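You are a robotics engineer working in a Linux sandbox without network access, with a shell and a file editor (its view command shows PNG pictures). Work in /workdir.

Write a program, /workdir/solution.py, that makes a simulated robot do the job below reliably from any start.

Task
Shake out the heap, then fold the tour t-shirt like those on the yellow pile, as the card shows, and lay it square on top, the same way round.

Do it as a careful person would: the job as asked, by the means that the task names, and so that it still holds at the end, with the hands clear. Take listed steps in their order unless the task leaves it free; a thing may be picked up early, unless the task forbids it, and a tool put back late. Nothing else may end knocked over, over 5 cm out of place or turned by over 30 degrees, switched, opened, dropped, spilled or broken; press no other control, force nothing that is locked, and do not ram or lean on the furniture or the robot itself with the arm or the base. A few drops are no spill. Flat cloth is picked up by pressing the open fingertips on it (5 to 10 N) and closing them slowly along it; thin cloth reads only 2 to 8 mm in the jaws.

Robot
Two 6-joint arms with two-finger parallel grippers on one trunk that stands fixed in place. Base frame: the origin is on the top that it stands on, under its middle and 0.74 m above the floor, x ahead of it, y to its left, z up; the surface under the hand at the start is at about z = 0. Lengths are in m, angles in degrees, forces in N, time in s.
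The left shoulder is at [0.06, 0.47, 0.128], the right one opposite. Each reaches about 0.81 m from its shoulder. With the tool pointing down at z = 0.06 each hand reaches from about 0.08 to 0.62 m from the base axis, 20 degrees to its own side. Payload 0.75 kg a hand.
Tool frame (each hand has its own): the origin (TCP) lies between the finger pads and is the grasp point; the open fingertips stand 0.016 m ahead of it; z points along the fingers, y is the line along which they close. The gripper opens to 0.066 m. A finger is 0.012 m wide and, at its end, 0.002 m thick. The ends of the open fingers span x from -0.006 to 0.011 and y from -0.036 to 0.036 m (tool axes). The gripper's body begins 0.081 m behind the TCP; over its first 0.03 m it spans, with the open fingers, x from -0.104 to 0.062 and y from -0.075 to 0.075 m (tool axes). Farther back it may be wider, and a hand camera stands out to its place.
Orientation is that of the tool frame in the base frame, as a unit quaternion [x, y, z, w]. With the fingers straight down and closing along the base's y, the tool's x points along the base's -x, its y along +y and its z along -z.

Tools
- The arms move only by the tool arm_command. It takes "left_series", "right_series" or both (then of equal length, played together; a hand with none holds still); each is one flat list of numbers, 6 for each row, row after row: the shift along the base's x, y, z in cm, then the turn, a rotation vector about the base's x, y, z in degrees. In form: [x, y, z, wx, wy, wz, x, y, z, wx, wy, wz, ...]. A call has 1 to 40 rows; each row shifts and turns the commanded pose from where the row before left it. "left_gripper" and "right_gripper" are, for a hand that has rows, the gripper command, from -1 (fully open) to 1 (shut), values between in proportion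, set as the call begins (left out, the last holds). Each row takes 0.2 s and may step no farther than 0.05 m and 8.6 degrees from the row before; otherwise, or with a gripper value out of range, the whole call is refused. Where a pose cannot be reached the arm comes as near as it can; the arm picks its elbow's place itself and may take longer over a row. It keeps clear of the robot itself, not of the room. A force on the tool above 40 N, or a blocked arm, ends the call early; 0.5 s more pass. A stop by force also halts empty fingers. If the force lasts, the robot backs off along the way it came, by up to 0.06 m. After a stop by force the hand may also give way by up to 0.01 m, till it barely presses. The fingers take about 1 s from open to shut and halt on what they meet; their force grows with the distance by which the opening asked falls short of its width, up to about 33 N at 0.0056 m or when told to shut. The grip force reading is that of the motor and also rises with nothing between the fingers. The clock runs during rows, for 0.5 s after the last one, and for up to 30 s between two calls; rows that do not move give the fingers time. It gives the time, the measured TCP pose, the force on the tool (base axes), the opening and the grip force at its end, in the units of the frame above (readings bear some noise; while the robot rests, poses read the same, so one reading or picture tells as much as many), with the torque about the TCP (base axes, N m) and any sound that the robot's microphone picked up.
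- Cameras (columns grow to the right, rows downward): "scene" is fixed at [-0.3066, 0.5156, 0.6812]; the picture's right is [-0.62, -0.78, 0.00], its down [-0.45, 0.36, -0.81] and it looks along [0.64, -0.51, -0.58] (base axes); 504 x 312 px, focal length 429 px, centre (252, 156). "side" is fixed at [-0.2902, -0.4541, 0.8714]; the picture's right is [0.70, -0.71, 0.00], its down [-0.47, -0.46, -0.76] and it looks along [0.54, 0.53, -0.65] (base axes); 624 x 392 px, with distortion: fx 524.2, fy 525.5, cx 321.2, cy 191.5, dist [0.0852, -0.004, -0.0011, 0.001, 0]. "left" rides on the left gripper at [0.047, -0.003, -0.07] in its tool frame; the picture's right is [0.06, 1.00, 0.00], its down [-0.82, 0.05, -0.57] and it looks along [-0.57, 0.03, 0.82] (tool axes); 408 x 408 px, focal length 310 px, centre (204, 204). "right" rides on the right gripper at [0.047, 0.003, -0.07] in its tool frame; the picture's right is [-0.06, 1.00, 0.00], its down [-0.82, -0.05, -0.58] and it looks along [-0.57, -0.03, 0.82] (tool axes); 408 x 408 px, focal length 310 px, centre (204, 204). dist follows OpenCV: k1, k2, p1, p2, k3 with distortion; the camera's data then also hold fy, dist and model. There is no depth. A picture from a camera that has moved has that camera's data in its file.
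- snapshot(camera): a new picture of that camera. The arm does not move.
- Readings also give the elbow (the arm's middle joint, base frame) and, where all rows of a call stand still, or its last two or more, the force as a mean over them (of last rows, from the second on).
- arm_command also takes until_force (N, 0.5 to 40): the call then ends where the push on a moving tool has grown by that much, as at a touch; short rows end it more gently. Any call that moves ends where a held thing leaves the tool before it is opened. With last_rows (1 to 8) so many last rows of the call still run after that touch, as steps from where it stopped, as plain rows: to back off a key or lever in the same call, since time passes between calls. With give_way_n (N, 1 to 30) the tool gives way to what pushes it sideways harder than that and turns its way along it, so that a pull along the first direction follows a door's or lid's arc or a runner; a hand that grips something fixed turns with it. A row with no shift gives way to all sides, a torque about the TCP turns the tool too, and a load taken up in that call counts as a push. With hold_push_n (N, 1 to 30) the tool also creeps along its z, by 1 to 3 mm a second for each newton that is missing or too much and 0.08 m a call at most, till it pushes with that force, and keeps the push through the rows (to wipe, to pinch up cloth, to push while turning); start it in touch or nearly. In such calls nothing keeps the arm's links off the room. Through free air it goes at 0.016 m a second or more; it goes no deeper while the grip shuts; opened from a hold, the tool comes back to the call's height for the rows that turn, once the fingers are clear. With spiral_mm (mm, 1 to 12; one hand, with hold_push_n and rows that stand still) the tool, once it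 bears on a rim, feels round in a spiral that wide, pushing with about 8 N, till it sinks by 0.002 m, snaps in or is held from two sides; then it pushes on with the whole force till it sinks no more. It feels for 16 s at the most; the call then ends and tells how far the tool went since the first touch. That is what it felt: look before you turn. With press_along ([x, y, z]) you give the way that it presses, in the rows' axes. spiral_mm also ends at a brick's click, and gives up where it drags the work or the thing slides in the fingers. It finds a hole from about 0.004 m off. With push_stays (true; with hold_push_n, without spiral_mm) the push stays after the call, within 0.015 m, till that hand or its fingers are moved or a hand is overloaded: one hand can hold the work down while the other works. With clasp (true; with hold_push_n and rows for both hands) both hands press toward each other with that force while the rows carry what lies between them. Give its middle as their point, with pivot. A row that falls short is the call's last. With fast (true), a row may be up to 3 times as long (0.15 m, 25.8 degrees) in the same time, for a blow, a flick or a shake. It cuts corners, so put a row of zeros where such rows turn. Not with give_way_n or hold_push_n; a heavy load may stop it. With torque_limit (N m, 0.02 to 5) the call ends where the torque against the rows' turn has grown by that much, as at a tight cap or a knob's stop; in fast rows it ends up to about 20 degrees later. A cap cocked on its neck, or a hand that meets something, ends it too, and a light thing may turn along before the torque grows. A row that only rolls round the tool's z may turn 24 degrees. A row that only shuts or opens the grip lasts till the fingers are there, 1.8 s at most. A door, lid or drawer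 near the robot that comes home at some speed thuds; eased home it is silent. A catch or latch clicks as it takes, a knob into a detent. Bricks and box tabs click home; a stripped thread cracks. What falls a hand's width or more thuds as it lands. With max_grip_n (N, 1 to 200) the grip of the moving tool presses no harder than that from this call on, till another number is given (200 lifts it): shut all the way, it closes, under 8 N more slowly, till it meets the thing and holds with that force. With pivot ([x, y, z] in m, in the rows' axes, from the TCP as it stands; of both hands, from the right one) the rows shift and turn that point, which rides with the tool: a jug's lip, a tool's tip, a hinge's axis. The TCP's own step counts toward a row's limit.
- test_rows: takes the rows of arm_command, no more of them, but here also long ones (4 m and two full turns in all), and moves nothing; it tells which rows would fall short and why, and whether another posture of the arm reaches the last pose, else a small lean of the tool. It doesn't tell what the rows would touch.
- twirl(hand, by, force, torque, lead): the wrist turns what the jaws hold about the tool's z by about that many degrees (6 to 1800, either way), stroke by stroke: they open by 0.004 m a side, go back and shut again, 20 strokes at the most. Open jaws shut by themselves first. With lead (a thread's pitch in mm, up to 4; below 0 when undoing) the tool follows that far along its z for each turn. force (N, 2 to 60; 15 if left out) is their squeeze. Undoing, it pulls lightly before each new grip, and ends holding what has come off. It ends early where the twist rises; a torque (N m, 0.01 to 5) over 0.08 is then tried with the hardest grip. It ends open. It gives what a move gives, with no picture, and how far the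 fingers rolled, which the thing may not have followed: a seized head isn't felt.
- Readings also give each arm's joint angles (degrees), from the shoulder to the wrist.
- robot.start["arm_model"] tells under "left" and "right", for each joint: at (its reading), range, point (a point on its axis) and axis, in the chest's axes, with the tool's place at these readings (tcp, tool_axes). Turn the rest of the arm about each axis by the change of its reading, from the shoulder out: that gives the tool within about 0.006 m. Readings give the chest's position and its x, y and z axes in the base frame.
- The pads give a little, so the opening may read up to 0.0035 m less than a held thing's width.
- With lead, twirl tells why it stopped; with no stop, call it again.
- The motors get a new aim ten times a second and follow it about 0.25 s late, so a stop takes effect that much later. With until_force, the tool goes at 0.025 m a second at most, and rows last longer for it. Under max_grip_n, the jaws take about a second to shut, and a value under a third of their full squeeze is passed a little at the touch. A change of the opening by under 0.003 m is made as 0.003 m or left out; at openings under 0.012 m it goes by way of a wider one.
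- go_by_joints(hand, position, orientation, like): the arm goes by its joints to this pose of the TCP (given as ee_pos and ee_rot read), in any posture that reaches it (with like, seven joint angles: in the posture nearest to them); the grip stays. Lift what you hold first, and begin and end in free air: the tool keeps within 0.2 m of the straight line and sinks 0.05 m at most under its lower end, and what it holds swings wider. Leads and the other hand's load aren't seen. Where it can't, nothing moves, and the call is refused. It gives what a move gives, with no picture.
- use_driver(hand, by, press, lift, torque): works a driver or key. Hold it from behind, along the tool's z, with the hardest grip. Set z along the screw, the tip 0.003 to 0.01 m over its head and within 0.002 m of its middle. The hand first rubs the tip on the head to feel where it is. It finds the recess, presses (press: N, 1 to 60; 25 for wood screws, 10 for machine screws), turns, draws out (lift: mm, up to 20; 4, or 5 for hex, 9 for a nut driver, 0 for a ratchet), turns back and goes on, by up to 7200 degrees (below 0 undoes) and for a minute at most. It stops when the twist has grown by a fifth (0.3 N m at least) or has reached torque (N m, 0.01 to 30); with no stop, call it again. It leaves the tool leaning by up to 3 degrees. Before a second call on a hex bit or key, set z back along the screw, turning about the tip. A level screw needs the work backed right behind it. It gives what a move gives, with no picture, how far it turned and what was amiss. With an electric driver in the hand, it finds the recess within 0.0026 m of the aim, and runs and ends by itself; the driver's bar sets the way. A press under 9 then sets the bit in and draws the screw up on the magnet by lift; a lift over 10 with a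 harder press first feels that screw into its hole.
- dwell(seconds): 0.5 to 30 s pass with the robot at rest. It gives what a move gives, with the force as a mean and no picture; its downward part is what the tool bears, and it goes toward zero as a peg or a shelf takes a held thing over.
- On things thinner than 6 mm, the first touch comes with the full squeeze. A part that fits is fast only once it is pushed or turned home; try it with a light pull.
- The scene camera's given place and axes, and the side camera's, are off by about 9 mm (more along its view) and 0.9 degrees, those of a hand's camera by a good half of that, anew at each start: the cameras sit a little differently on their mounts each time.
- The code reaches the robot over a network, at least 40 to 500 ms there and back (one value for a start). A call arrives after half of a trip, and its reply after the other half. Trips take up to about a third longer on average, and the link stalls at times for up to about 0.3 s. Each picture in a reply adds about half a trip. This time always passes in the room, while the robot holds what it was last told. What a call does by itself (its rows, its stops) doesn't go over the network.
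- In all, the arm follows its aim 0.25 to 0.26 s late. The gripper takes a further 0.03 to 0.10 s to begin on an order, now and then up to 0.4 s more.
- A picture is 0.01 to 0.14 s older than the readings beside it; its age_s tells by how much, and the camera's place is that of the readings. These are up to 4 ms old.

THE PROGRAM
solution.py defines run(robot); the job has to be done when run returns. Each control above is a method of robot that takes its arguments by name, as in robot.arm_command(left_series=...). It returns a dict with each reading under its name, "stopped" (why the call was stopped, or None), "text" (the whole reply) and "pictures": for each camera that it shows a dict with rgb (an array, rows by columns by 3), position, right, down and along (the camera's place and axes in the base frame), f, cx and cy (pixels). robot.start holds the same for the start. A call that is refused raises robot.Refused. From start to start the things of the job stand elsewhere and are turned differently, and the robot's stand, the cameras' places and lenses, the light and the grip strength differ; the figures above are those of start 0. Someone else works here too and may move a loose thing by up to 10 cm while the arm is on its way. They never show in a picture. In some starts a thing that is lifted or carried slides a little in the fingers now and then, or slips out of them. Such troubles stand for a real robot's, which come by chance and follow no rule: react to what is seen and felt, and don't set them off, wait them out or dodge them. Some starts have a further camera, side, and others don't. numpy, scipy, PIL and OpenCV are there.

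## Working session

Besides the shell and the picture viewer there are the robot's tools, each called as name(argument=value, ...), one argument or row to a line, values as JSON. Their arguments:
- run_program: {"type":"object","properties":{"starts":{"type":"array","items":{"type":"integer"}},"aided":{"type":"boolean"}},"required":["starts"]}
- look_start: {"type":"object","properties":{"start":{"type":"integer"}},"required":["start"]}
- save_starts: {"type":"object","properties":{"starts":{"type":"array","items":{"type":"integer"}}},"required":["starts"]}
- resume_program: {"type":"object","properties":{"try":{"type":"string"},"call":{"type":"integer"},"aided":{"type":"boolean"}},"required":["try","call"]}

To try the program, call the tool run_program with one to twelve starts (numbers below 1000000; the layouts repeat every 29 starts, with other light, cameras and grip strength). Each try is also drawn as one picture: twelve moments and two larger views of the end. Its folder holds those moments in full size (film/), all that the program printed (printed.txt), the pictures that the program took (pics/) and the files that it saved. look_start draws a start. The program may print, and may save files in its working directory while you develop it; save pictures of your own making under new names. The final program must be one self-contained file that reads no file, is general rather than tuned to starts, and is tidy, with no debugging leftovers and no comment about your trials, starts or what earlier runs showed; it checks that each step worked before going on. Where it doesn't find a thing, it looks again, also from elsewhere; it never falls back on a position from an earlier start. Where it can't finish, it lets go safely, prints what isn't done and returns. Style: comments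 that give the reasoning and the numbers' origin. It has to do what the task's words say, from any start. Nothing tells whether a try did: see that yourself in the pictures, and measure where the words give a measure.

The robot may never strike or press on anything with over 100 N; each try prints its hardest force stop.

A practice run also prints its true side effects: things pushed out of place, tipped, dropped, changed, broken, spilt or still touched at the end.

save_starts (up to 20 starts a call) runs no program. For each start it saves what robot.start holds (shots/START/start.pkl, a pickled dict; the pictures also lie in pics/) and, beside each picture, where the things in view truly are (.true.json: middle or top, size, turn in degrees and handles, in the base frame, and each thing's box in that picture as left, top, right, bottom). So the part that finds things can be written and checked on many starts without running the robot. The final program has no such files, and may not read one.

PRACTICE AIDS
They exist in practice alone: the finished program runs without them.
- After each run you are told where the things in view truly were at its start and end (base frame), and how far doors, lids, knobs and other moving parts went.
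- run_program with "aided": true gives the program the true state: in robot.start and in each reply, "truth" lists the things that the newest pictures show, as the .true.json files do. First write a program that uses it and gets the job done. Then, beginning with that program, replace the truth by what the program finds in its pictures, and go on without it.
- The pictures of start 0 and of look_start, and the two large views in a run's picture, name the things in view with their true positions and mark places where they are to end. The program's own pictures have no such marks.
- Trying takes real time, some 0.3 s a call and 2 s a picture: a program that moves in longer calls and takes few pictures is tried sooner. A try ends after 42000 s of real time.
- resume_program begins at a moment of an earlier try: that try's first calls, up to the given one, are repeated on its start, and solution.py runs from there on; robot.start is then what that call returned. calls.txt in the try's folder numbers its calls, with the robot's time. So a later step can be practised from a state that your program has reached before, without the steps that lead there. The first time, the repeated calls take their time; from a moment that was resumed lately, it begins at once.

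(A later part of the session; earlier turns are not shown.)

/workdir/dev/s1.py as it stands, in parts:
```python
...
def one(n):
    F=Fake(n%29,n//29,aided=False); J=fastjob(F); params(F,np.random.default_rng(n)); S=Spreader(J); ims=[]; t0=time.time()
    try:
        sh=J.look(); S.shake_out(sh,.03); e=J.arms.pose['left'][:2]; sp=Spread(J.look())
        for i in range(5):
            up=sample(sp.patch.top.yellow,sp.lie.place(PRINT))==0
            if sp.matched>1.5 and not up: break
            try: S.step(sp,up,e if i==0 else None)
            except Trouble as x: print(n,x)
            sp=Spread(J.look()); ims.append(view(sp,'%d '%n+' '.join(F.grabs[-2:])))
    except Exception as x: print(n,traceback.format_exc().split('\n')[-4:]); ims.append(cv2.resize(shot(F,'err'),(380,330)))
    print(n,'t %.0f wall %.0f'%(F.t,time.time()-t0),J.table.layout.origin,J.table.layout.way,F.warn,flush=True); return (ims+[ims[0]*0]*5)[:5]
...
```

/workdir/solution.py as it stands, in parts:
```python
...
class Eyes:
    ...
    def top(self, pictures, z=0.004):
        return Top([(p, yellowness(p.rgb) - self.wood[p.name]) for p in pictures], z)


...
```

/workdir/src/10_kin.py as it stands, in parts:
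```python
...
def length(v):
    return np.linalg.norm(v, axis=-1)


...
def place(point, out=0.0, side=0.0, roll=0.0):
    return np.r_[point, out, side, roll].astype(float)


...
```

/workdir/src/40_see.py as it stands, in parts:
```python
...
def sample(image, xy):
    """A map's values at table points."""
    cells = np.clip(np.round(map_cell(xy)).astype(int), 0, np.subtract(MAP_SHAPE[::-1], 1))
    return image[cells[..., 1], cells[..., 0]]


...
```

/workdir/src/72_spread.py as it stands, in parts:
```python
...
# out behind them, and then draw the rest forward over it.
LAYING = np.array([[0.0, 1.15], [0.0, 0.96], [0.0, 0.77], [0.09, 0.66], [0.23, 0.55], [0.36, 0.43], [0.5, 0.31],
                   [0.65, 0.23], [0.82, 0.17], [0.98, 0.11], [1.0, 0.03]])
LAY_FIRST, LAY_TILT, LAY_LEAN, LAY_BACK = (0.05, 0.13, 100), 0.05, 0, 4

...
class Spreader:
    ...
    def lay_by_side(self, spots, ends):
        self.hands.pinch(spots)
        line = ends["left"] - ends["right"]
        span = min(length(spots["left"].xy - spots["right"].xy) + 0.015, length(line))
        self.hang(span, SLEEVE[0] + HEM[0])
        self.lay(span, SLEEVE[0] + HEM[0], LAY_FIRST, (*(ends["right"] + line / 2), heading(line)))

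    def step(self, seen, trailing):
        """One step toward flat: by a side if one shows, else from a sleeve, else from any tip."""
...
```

View /workdir/view/a.jpg

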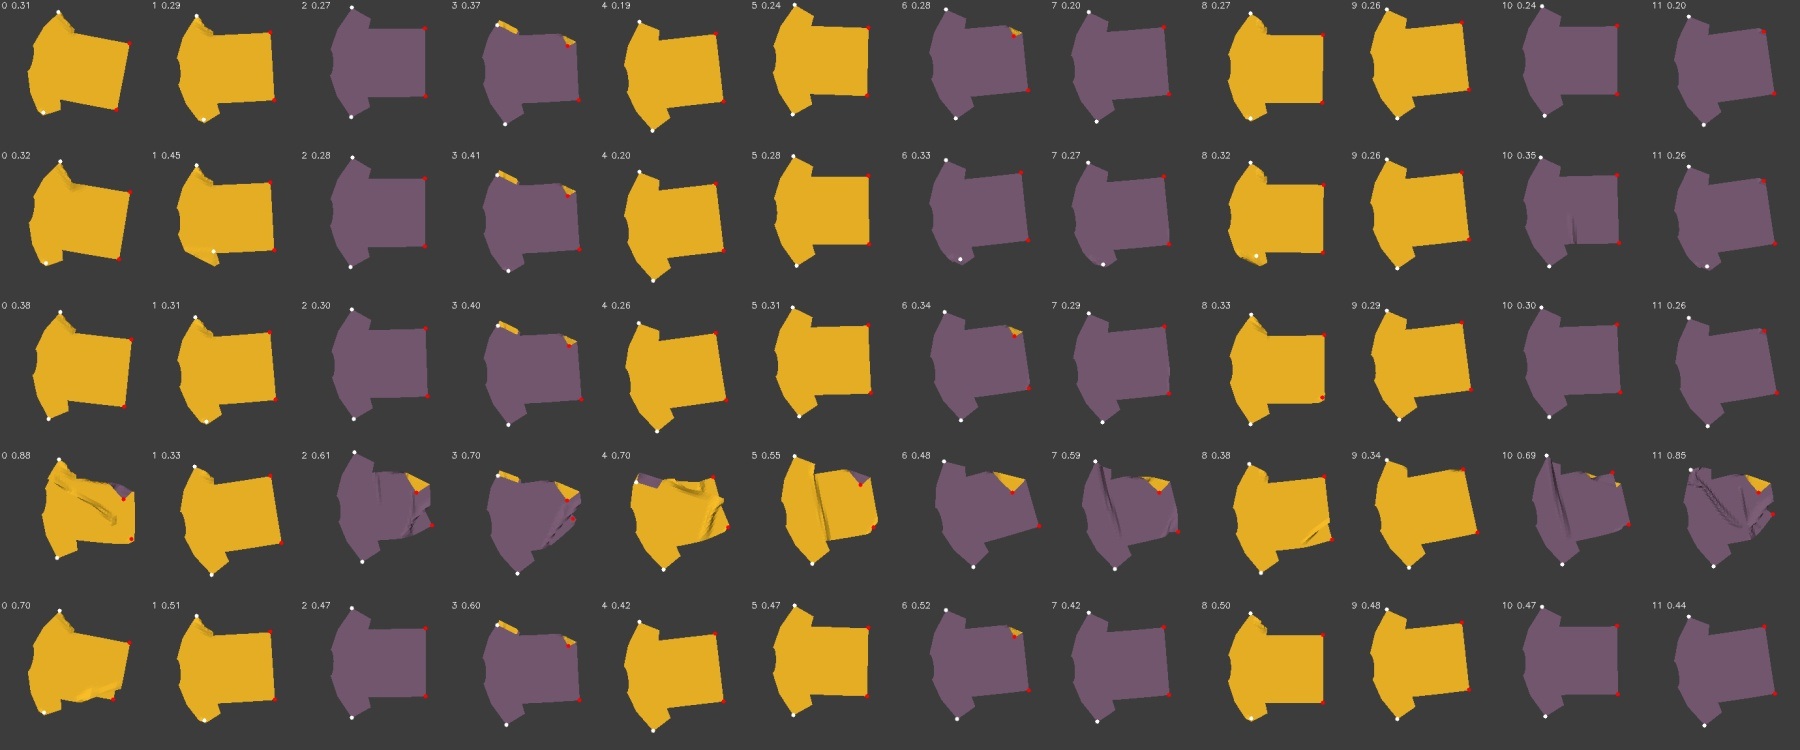

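```bash
cd /workdir; python3 - <<'E'
p='src/72_spread.py'; s=open(p).read()
s=s.replace('span = min(length(spots["left"].xy - spots["right"].xy) + 0.015, length(line))','span = min(length(spots["left"].xy - spots["right"].xy) + 0.002, length(line) - 0.004)')
s=s.replace('''LAYING = np.array([[0.0, 1.15], [0.0, 0.96], [0.0, 0.77], [0.09, 0.66], [0.23, 0.55], [0.36, 0.43], [0.5, 0.31],
                   [0.65, 0.23], [0.82, 0.17], [0.98, 0.11], [1.0, 0.03]])
LAY_FIRST, LAY_TILT, LAY_LEAN, LAY_BACK = (0.05, 0.13, 100), 0.05, 0, 4''','''LAYING = np.array([[0.0, 1.15], [-0.015, 0.96], [-0.03, 0.77], [0.09, 0.65], [0.23, 0.53], [0.36, 0.42], [0.5, 0.31],
                   [0.65, 0.23], [0.82, 0.17], [0.98, 0.12], [1.0, 0.11], [1.0, 0.03]])
LAY_FIRST, LAY_TILT, LAY_LEAN, LAY_BACK = (0.05, 0.13, 102), 0.05, 10, 4''')
open(p,'w').write(s)
p='dev/s1.py'; s=open(p).read()
s=s.replace("            up=sample(sp.patch.top.yellow,sp.lie.place(PRINT))==0\n","").replace("not up:","not sp.face_up:").replace("S.step(sp,up,","S.step(sp,")
open(p,'w').write(s)
E
cd dev; time python3 s1.py "[0,1,2,6,7,8]"
```

```text
0 t 111 wall 29 [ 0.265 -0.08 ] 82 {'overstretch': (0.037, 69.0)}
1 t 108 wall 31 [ 0.305 -0.065] 94 {'overstretch': (0.035, 68.4)}
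6 t 117 wall 36 [ 0.33  -0.045] 90 {'overstretch': (0.029, 109.3)}
2 t 123 wall 38 [ 0.305 -0.095] 90 {'overstretch': (0.029, 96.2)}
7 t 110 wall 31 [ 0.29  -0.085] 86 {'overstretch': (0.028, 67.6)}
8 t 150 wall 63 [ 0.305 -0.06 ] 98 {}
real	2m16.052s
user	3m55.458s
sys	0m0.702s
```

View /workdir/view/a.jpg

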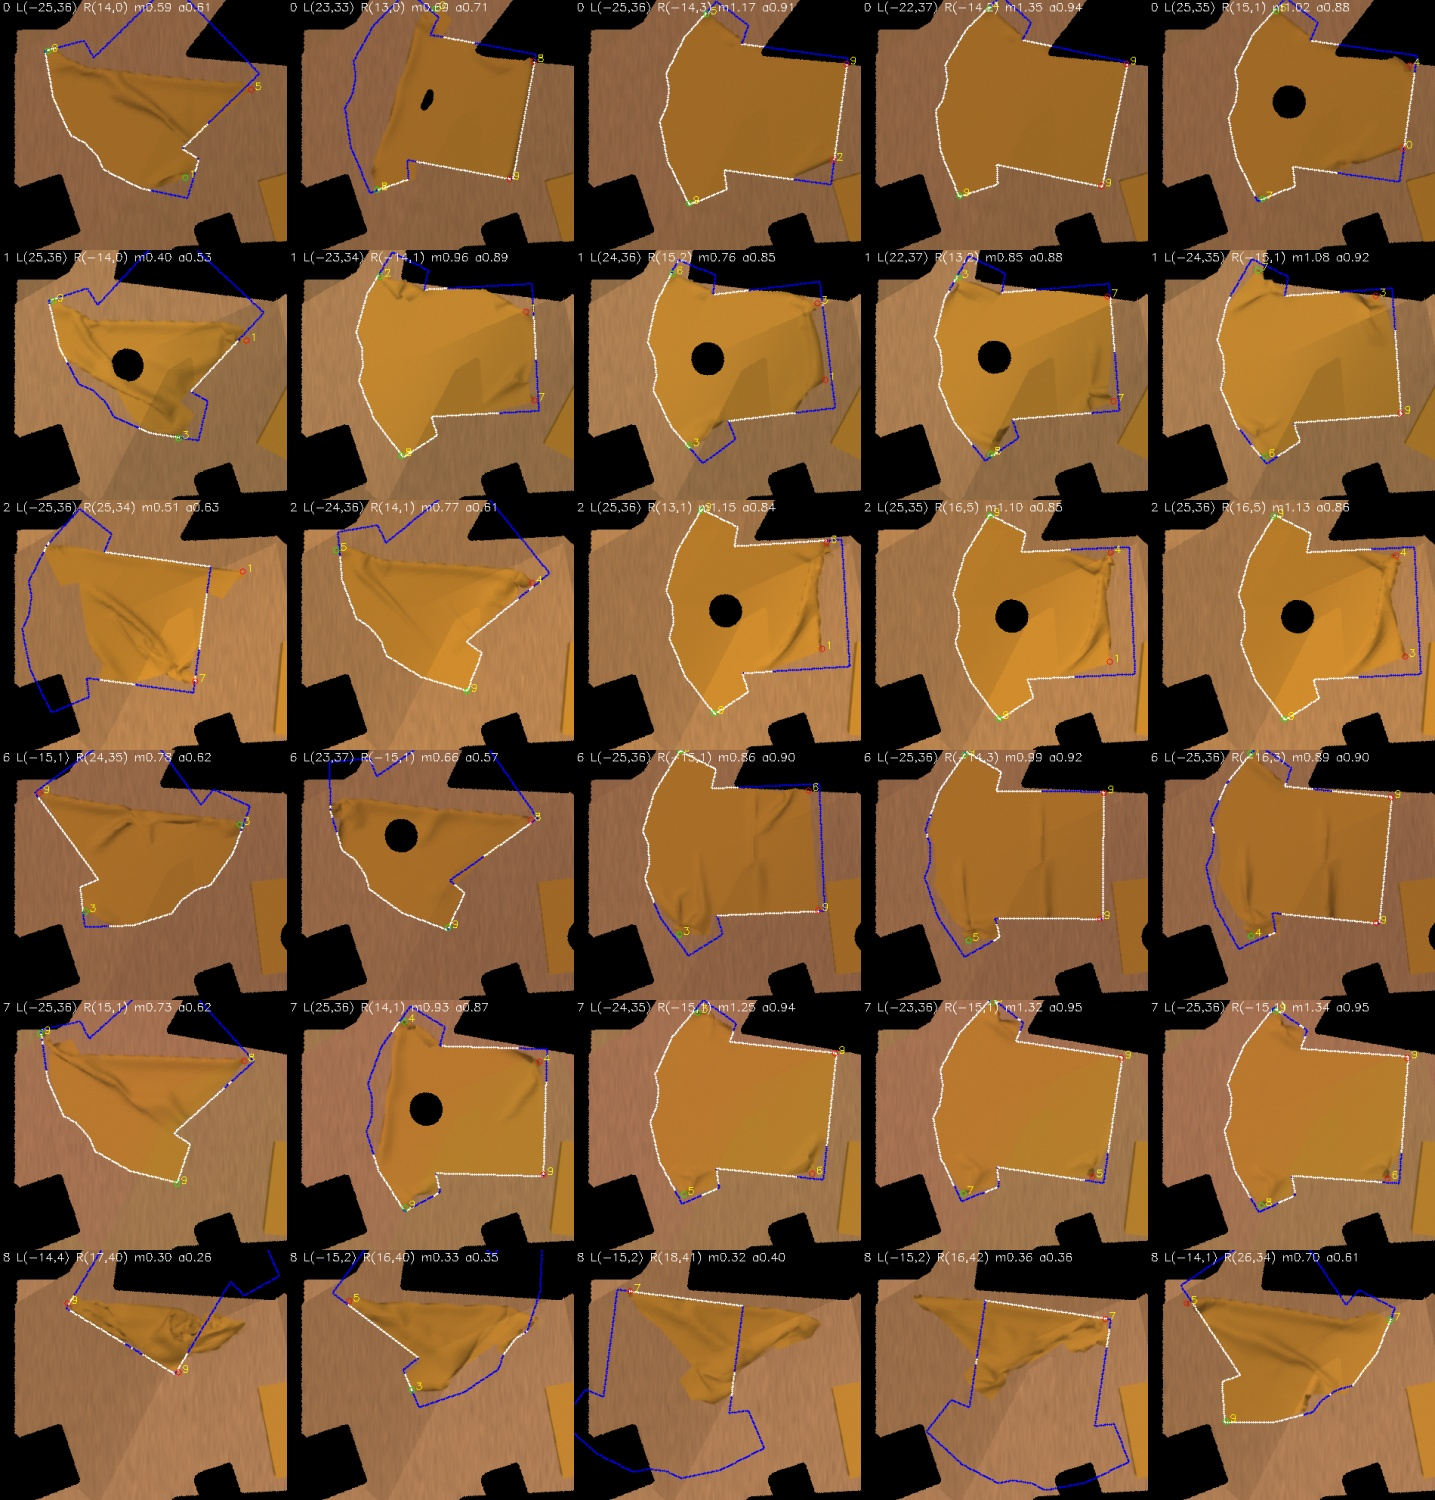

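```bash
cd /workdir; ls -la . src dev runs; wc -l src/*.py
```

```text
.:
total 92
drwxr-xr-x 10 agent agent  4096 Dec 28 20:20 .
drwxr-xr-x 22 root  root   4096 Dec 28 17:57 ..
drwxr-xr-x  2 agent agent  4096 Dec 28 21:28 dev
drwxr-xr-x  3 agent agent  4096 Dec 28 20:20 old
drwxr-xr-x  2 agent agent  4096 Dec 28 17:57 pics
drwxr-xr-x 29 agent agent  4096 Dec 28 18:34 runs
drwxr-xr-x 31 agent agent  4096 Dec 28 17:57 shots
-rw-r--r--  1 agent agent 44241 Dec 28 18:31 solution.py
drwxr-xr-x  2 agent agent  4096 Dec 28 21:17 src
drwxr-xr-x  3 agent agent  4096 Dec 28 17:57 start0
drwxr-xr-x  2 agent agent  4096 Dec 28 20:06 view

dev:
total 244
drwxr-xr-x  2 agent agent  4096 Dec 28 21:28 .
drwxr-xr-x 10 agent agent  4096 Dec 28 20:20 ..
-rw-r--r--  1 agent agent  3573 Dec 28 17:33 ba0.py
-rw-r--r--  1 agent agent  1732 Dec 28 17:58 ba1.py
-rw-r--r--  1 agent agent   393 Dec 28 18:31 build.py
-rw-r--r--  1 agent agent  3279 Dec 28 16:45 cal_run.py
-rw-r--r--  1 agent agent  1985 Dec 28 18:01 card.py
-rw-r--r--  1 agent agent 15778 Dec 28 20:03 cloth.py
-rw-r--r--  1 agent agent   756 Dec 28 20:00 cmp.py
-rw-r--r--  1 agent agent   981 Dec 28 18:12 col.py
-rw-r--r--  1 agent agent  2501 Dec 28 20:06 cov.py
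-rw-r--r--  1 agent agent   562 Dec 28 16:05 crop.py
-rw-r--r--  1 agent agent   502 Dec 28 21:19 d1.py
-rw-r--r--  1 agent agent   641 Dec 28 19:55 dims.py
-rw-r--r--  1 agent agent   315 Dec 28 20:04 dur.py
-rw-r--r--  1 agent agent  1776 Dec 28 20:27 e1.py
-rw-r--r--  1 agent agent  3185 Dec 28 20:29 ex.py
-rw-r--r--  1 agent agent  1560 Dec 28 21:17 f1.py
-rw-r--r--  1 agent agent 13289 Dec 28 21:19 fake.py
-rw-r--r--  1 agent agent  1034 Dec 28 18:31 goA.py
-rw-r--r--  1 agent agent   573 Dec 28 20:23 goS.py
-rw-r--r--  1 agent agent   633 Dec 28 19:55 hang.py
-rw-r--r--  1 agent agent  9470 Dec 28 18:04 jit.py
-rw-r--r--  1 agent agent  1026 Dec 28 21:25 k1.py
-rw-r--r--  1 agent agent  1635 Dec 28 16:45 kin.py
-rw-r--r--  1 agent agent  1552 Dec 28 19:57 lay.py
-rw-r--r--  1 agent agent   347 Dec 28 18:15 lib.py
-rw-r--r--  1 agent agent  1361 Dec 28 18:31 logged.py
-rw-r--r--  1 agent agent   687 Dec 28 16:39 m.py
-rw-r--r--  1 agent agent  1140 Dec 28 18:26 many.py
-rw-r--r--  1 agent agent   997 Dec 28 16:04 mont.py
-rw-r--r--  1 agent agent  2802 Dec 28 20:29 o1.py
-rw-r--r--  1 agent agent  2534 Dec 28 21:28 o2.py
-rw-r--r--  1 agent agent   494 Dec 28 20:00 pick.py
-rw-r--r--  1 agent agent  1388 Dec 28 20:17 pile0.py
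-rw-r--r--  1 agent agent   905 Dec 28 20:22 pile1.py
-rw-r--r--  1 agent agent   749 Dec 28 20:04 q.py
-rw-r--r--  1 agent agent   819 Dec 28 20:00 rl.py
-rw-r--r--  1 agent agent 12814 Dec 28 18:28 runA.py
-rw-r--r--  1 agent agent  1539 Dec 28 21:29 s1.py
-rw-r--r--  1 agent agent   617 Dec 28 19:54 sheet.py
-rw-r--r--  1 agent agent   410 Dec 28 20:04 st.py
-rw-r--r--  1 agent agent   837 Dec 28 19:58 surv.py
-rw-r--r--  1 agent agent   671 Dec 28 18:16 sv.py
-rw-r--r--  1 agent agent   725 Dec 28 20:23 t1.py
-rw-r--r--  1 agent agent  1611 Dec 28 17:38 tips.py
-rw-r--r--  1 agent agent  1193 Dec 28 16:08 top.py
-rw-r--r--  1 agent agent  1270 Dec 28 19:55 tops.py
-rw-r--r--  1 agent agent   847 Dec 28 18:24 tryA.py
-rw-r--r--  1 agent agent   598 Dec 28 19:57 zoom.py

runs:
total 116
drwxr-xr-x 29 agent agent 4096 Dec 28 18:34 .
drwxr-xr-x 10 agent agent 4096 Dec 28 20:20 ..
drwxr-xr-x  3 agent agent 4096 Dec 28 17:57 003_start22
drwxr-xr-x  2 agent agent 4096 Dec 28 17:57 004_start3
drwxr-xr-x  2 agent agent 4096 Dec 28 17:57 005_start3
drwxr-xr-x  2 agent agent 4096 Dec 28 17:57 006_start0
drwxr-xr-x  2 agent agent 4096 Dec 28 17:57 006_start1
drwxr-xr-x  2 agent agent 4096 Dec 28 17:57 006_start11
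drwxr-xr-x  2 agent agent 4096 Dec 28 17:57 006_start12
drwxr-xr-x  2 agent agent 4096 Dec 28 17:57 006_start14
drwxr-xr-x  2 agent agent 4096 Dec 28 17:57 006_start18
drwxr-xr-x  2 agent agent 4096 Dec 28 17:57 006_start21
drwxr-xr-x  2 agent agent 4096 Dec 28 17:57 006_start23
drwxr-xr-x  2 agent agent 4096 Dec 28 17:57 006_start28
drwxr-xr-x  2 agent agent 4096 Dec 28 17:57 006_start5
drwxr-xr-x  2 agent agent 4096 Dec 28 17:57 006_start8
drwxr-xr-x  2 agent agent 4096 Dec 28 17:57 006_start9
drwxr-xr-x  4 agent agent 4096 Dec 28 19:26 007_start0
drwxr-xr-x  4 agent agent 4096 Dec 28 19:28 007_start1
drwxr-xr-x  4 agent agent 4096 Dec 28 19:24 007_start11
drwxr-xr-x  4 agent agent 4096 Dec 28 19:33 007_start18
drwxr-xr-x  4 agent agent 4096 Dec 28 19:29 007_start2
drwxr-xr-x  4 agent agent 4096 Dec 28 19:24 007_start21
drwxr-xr-x  4 agent agent 4096 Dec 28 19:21 007_start28
drwxr-xr-x  4 agent agent 4096 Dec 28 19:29 007_start3
drwxr-xr-x  4 agent agent 4096 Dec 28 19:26 007_start4
drwxr-xr-x  4 agent agent 4096 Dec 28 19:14 007_start5
drwxr-xr-x  4 agent agent 4096 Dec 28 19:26 007_start6
drwxr-xr-x  4 agent agent 4096 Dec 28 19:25 007_start8

src:
total 92
drwxr-xr-x  2 agent agent  4096 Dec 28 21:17 .
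drwxr-xr-x 10 agent agent  4096 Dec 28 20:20 ..
-rw-r--r--  1 agent agent  5179 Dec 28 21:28 10_kin.py
-rw-r--r--  1 agent agent 12569 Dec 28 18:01 20_cam.py
-rw-r--r--  1 agent agent  8899 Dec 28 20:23 30_arms.py
-rw-r--r--  1 agent agent  9267 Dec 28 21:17 40_see.py
-rw-r--r--  1 agent agent  4108 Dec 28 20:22 50_table.py
-rw-r--r--  1 agent agent  5221 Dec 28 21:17 60_hands.py
-rw-r--r--  1 agent agent  3011 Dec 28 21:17 70_job.py
-rw-r--r--  1 agent agent  7896 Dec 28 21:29 72_spread.py
-rw-r--r--  1 agent agent  6672 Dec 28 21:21 74_fold.py
  146 src/10_kin.py
  242 src/20_cam.py
  188 src/30_arms.py
  197 src/40_see.py
   75 src/50_table.py
  101 src/60_hands.py
   60 src/70_job.py
  140 src/72_spread.py
  120 src/74_fold.py
 1269 total
```

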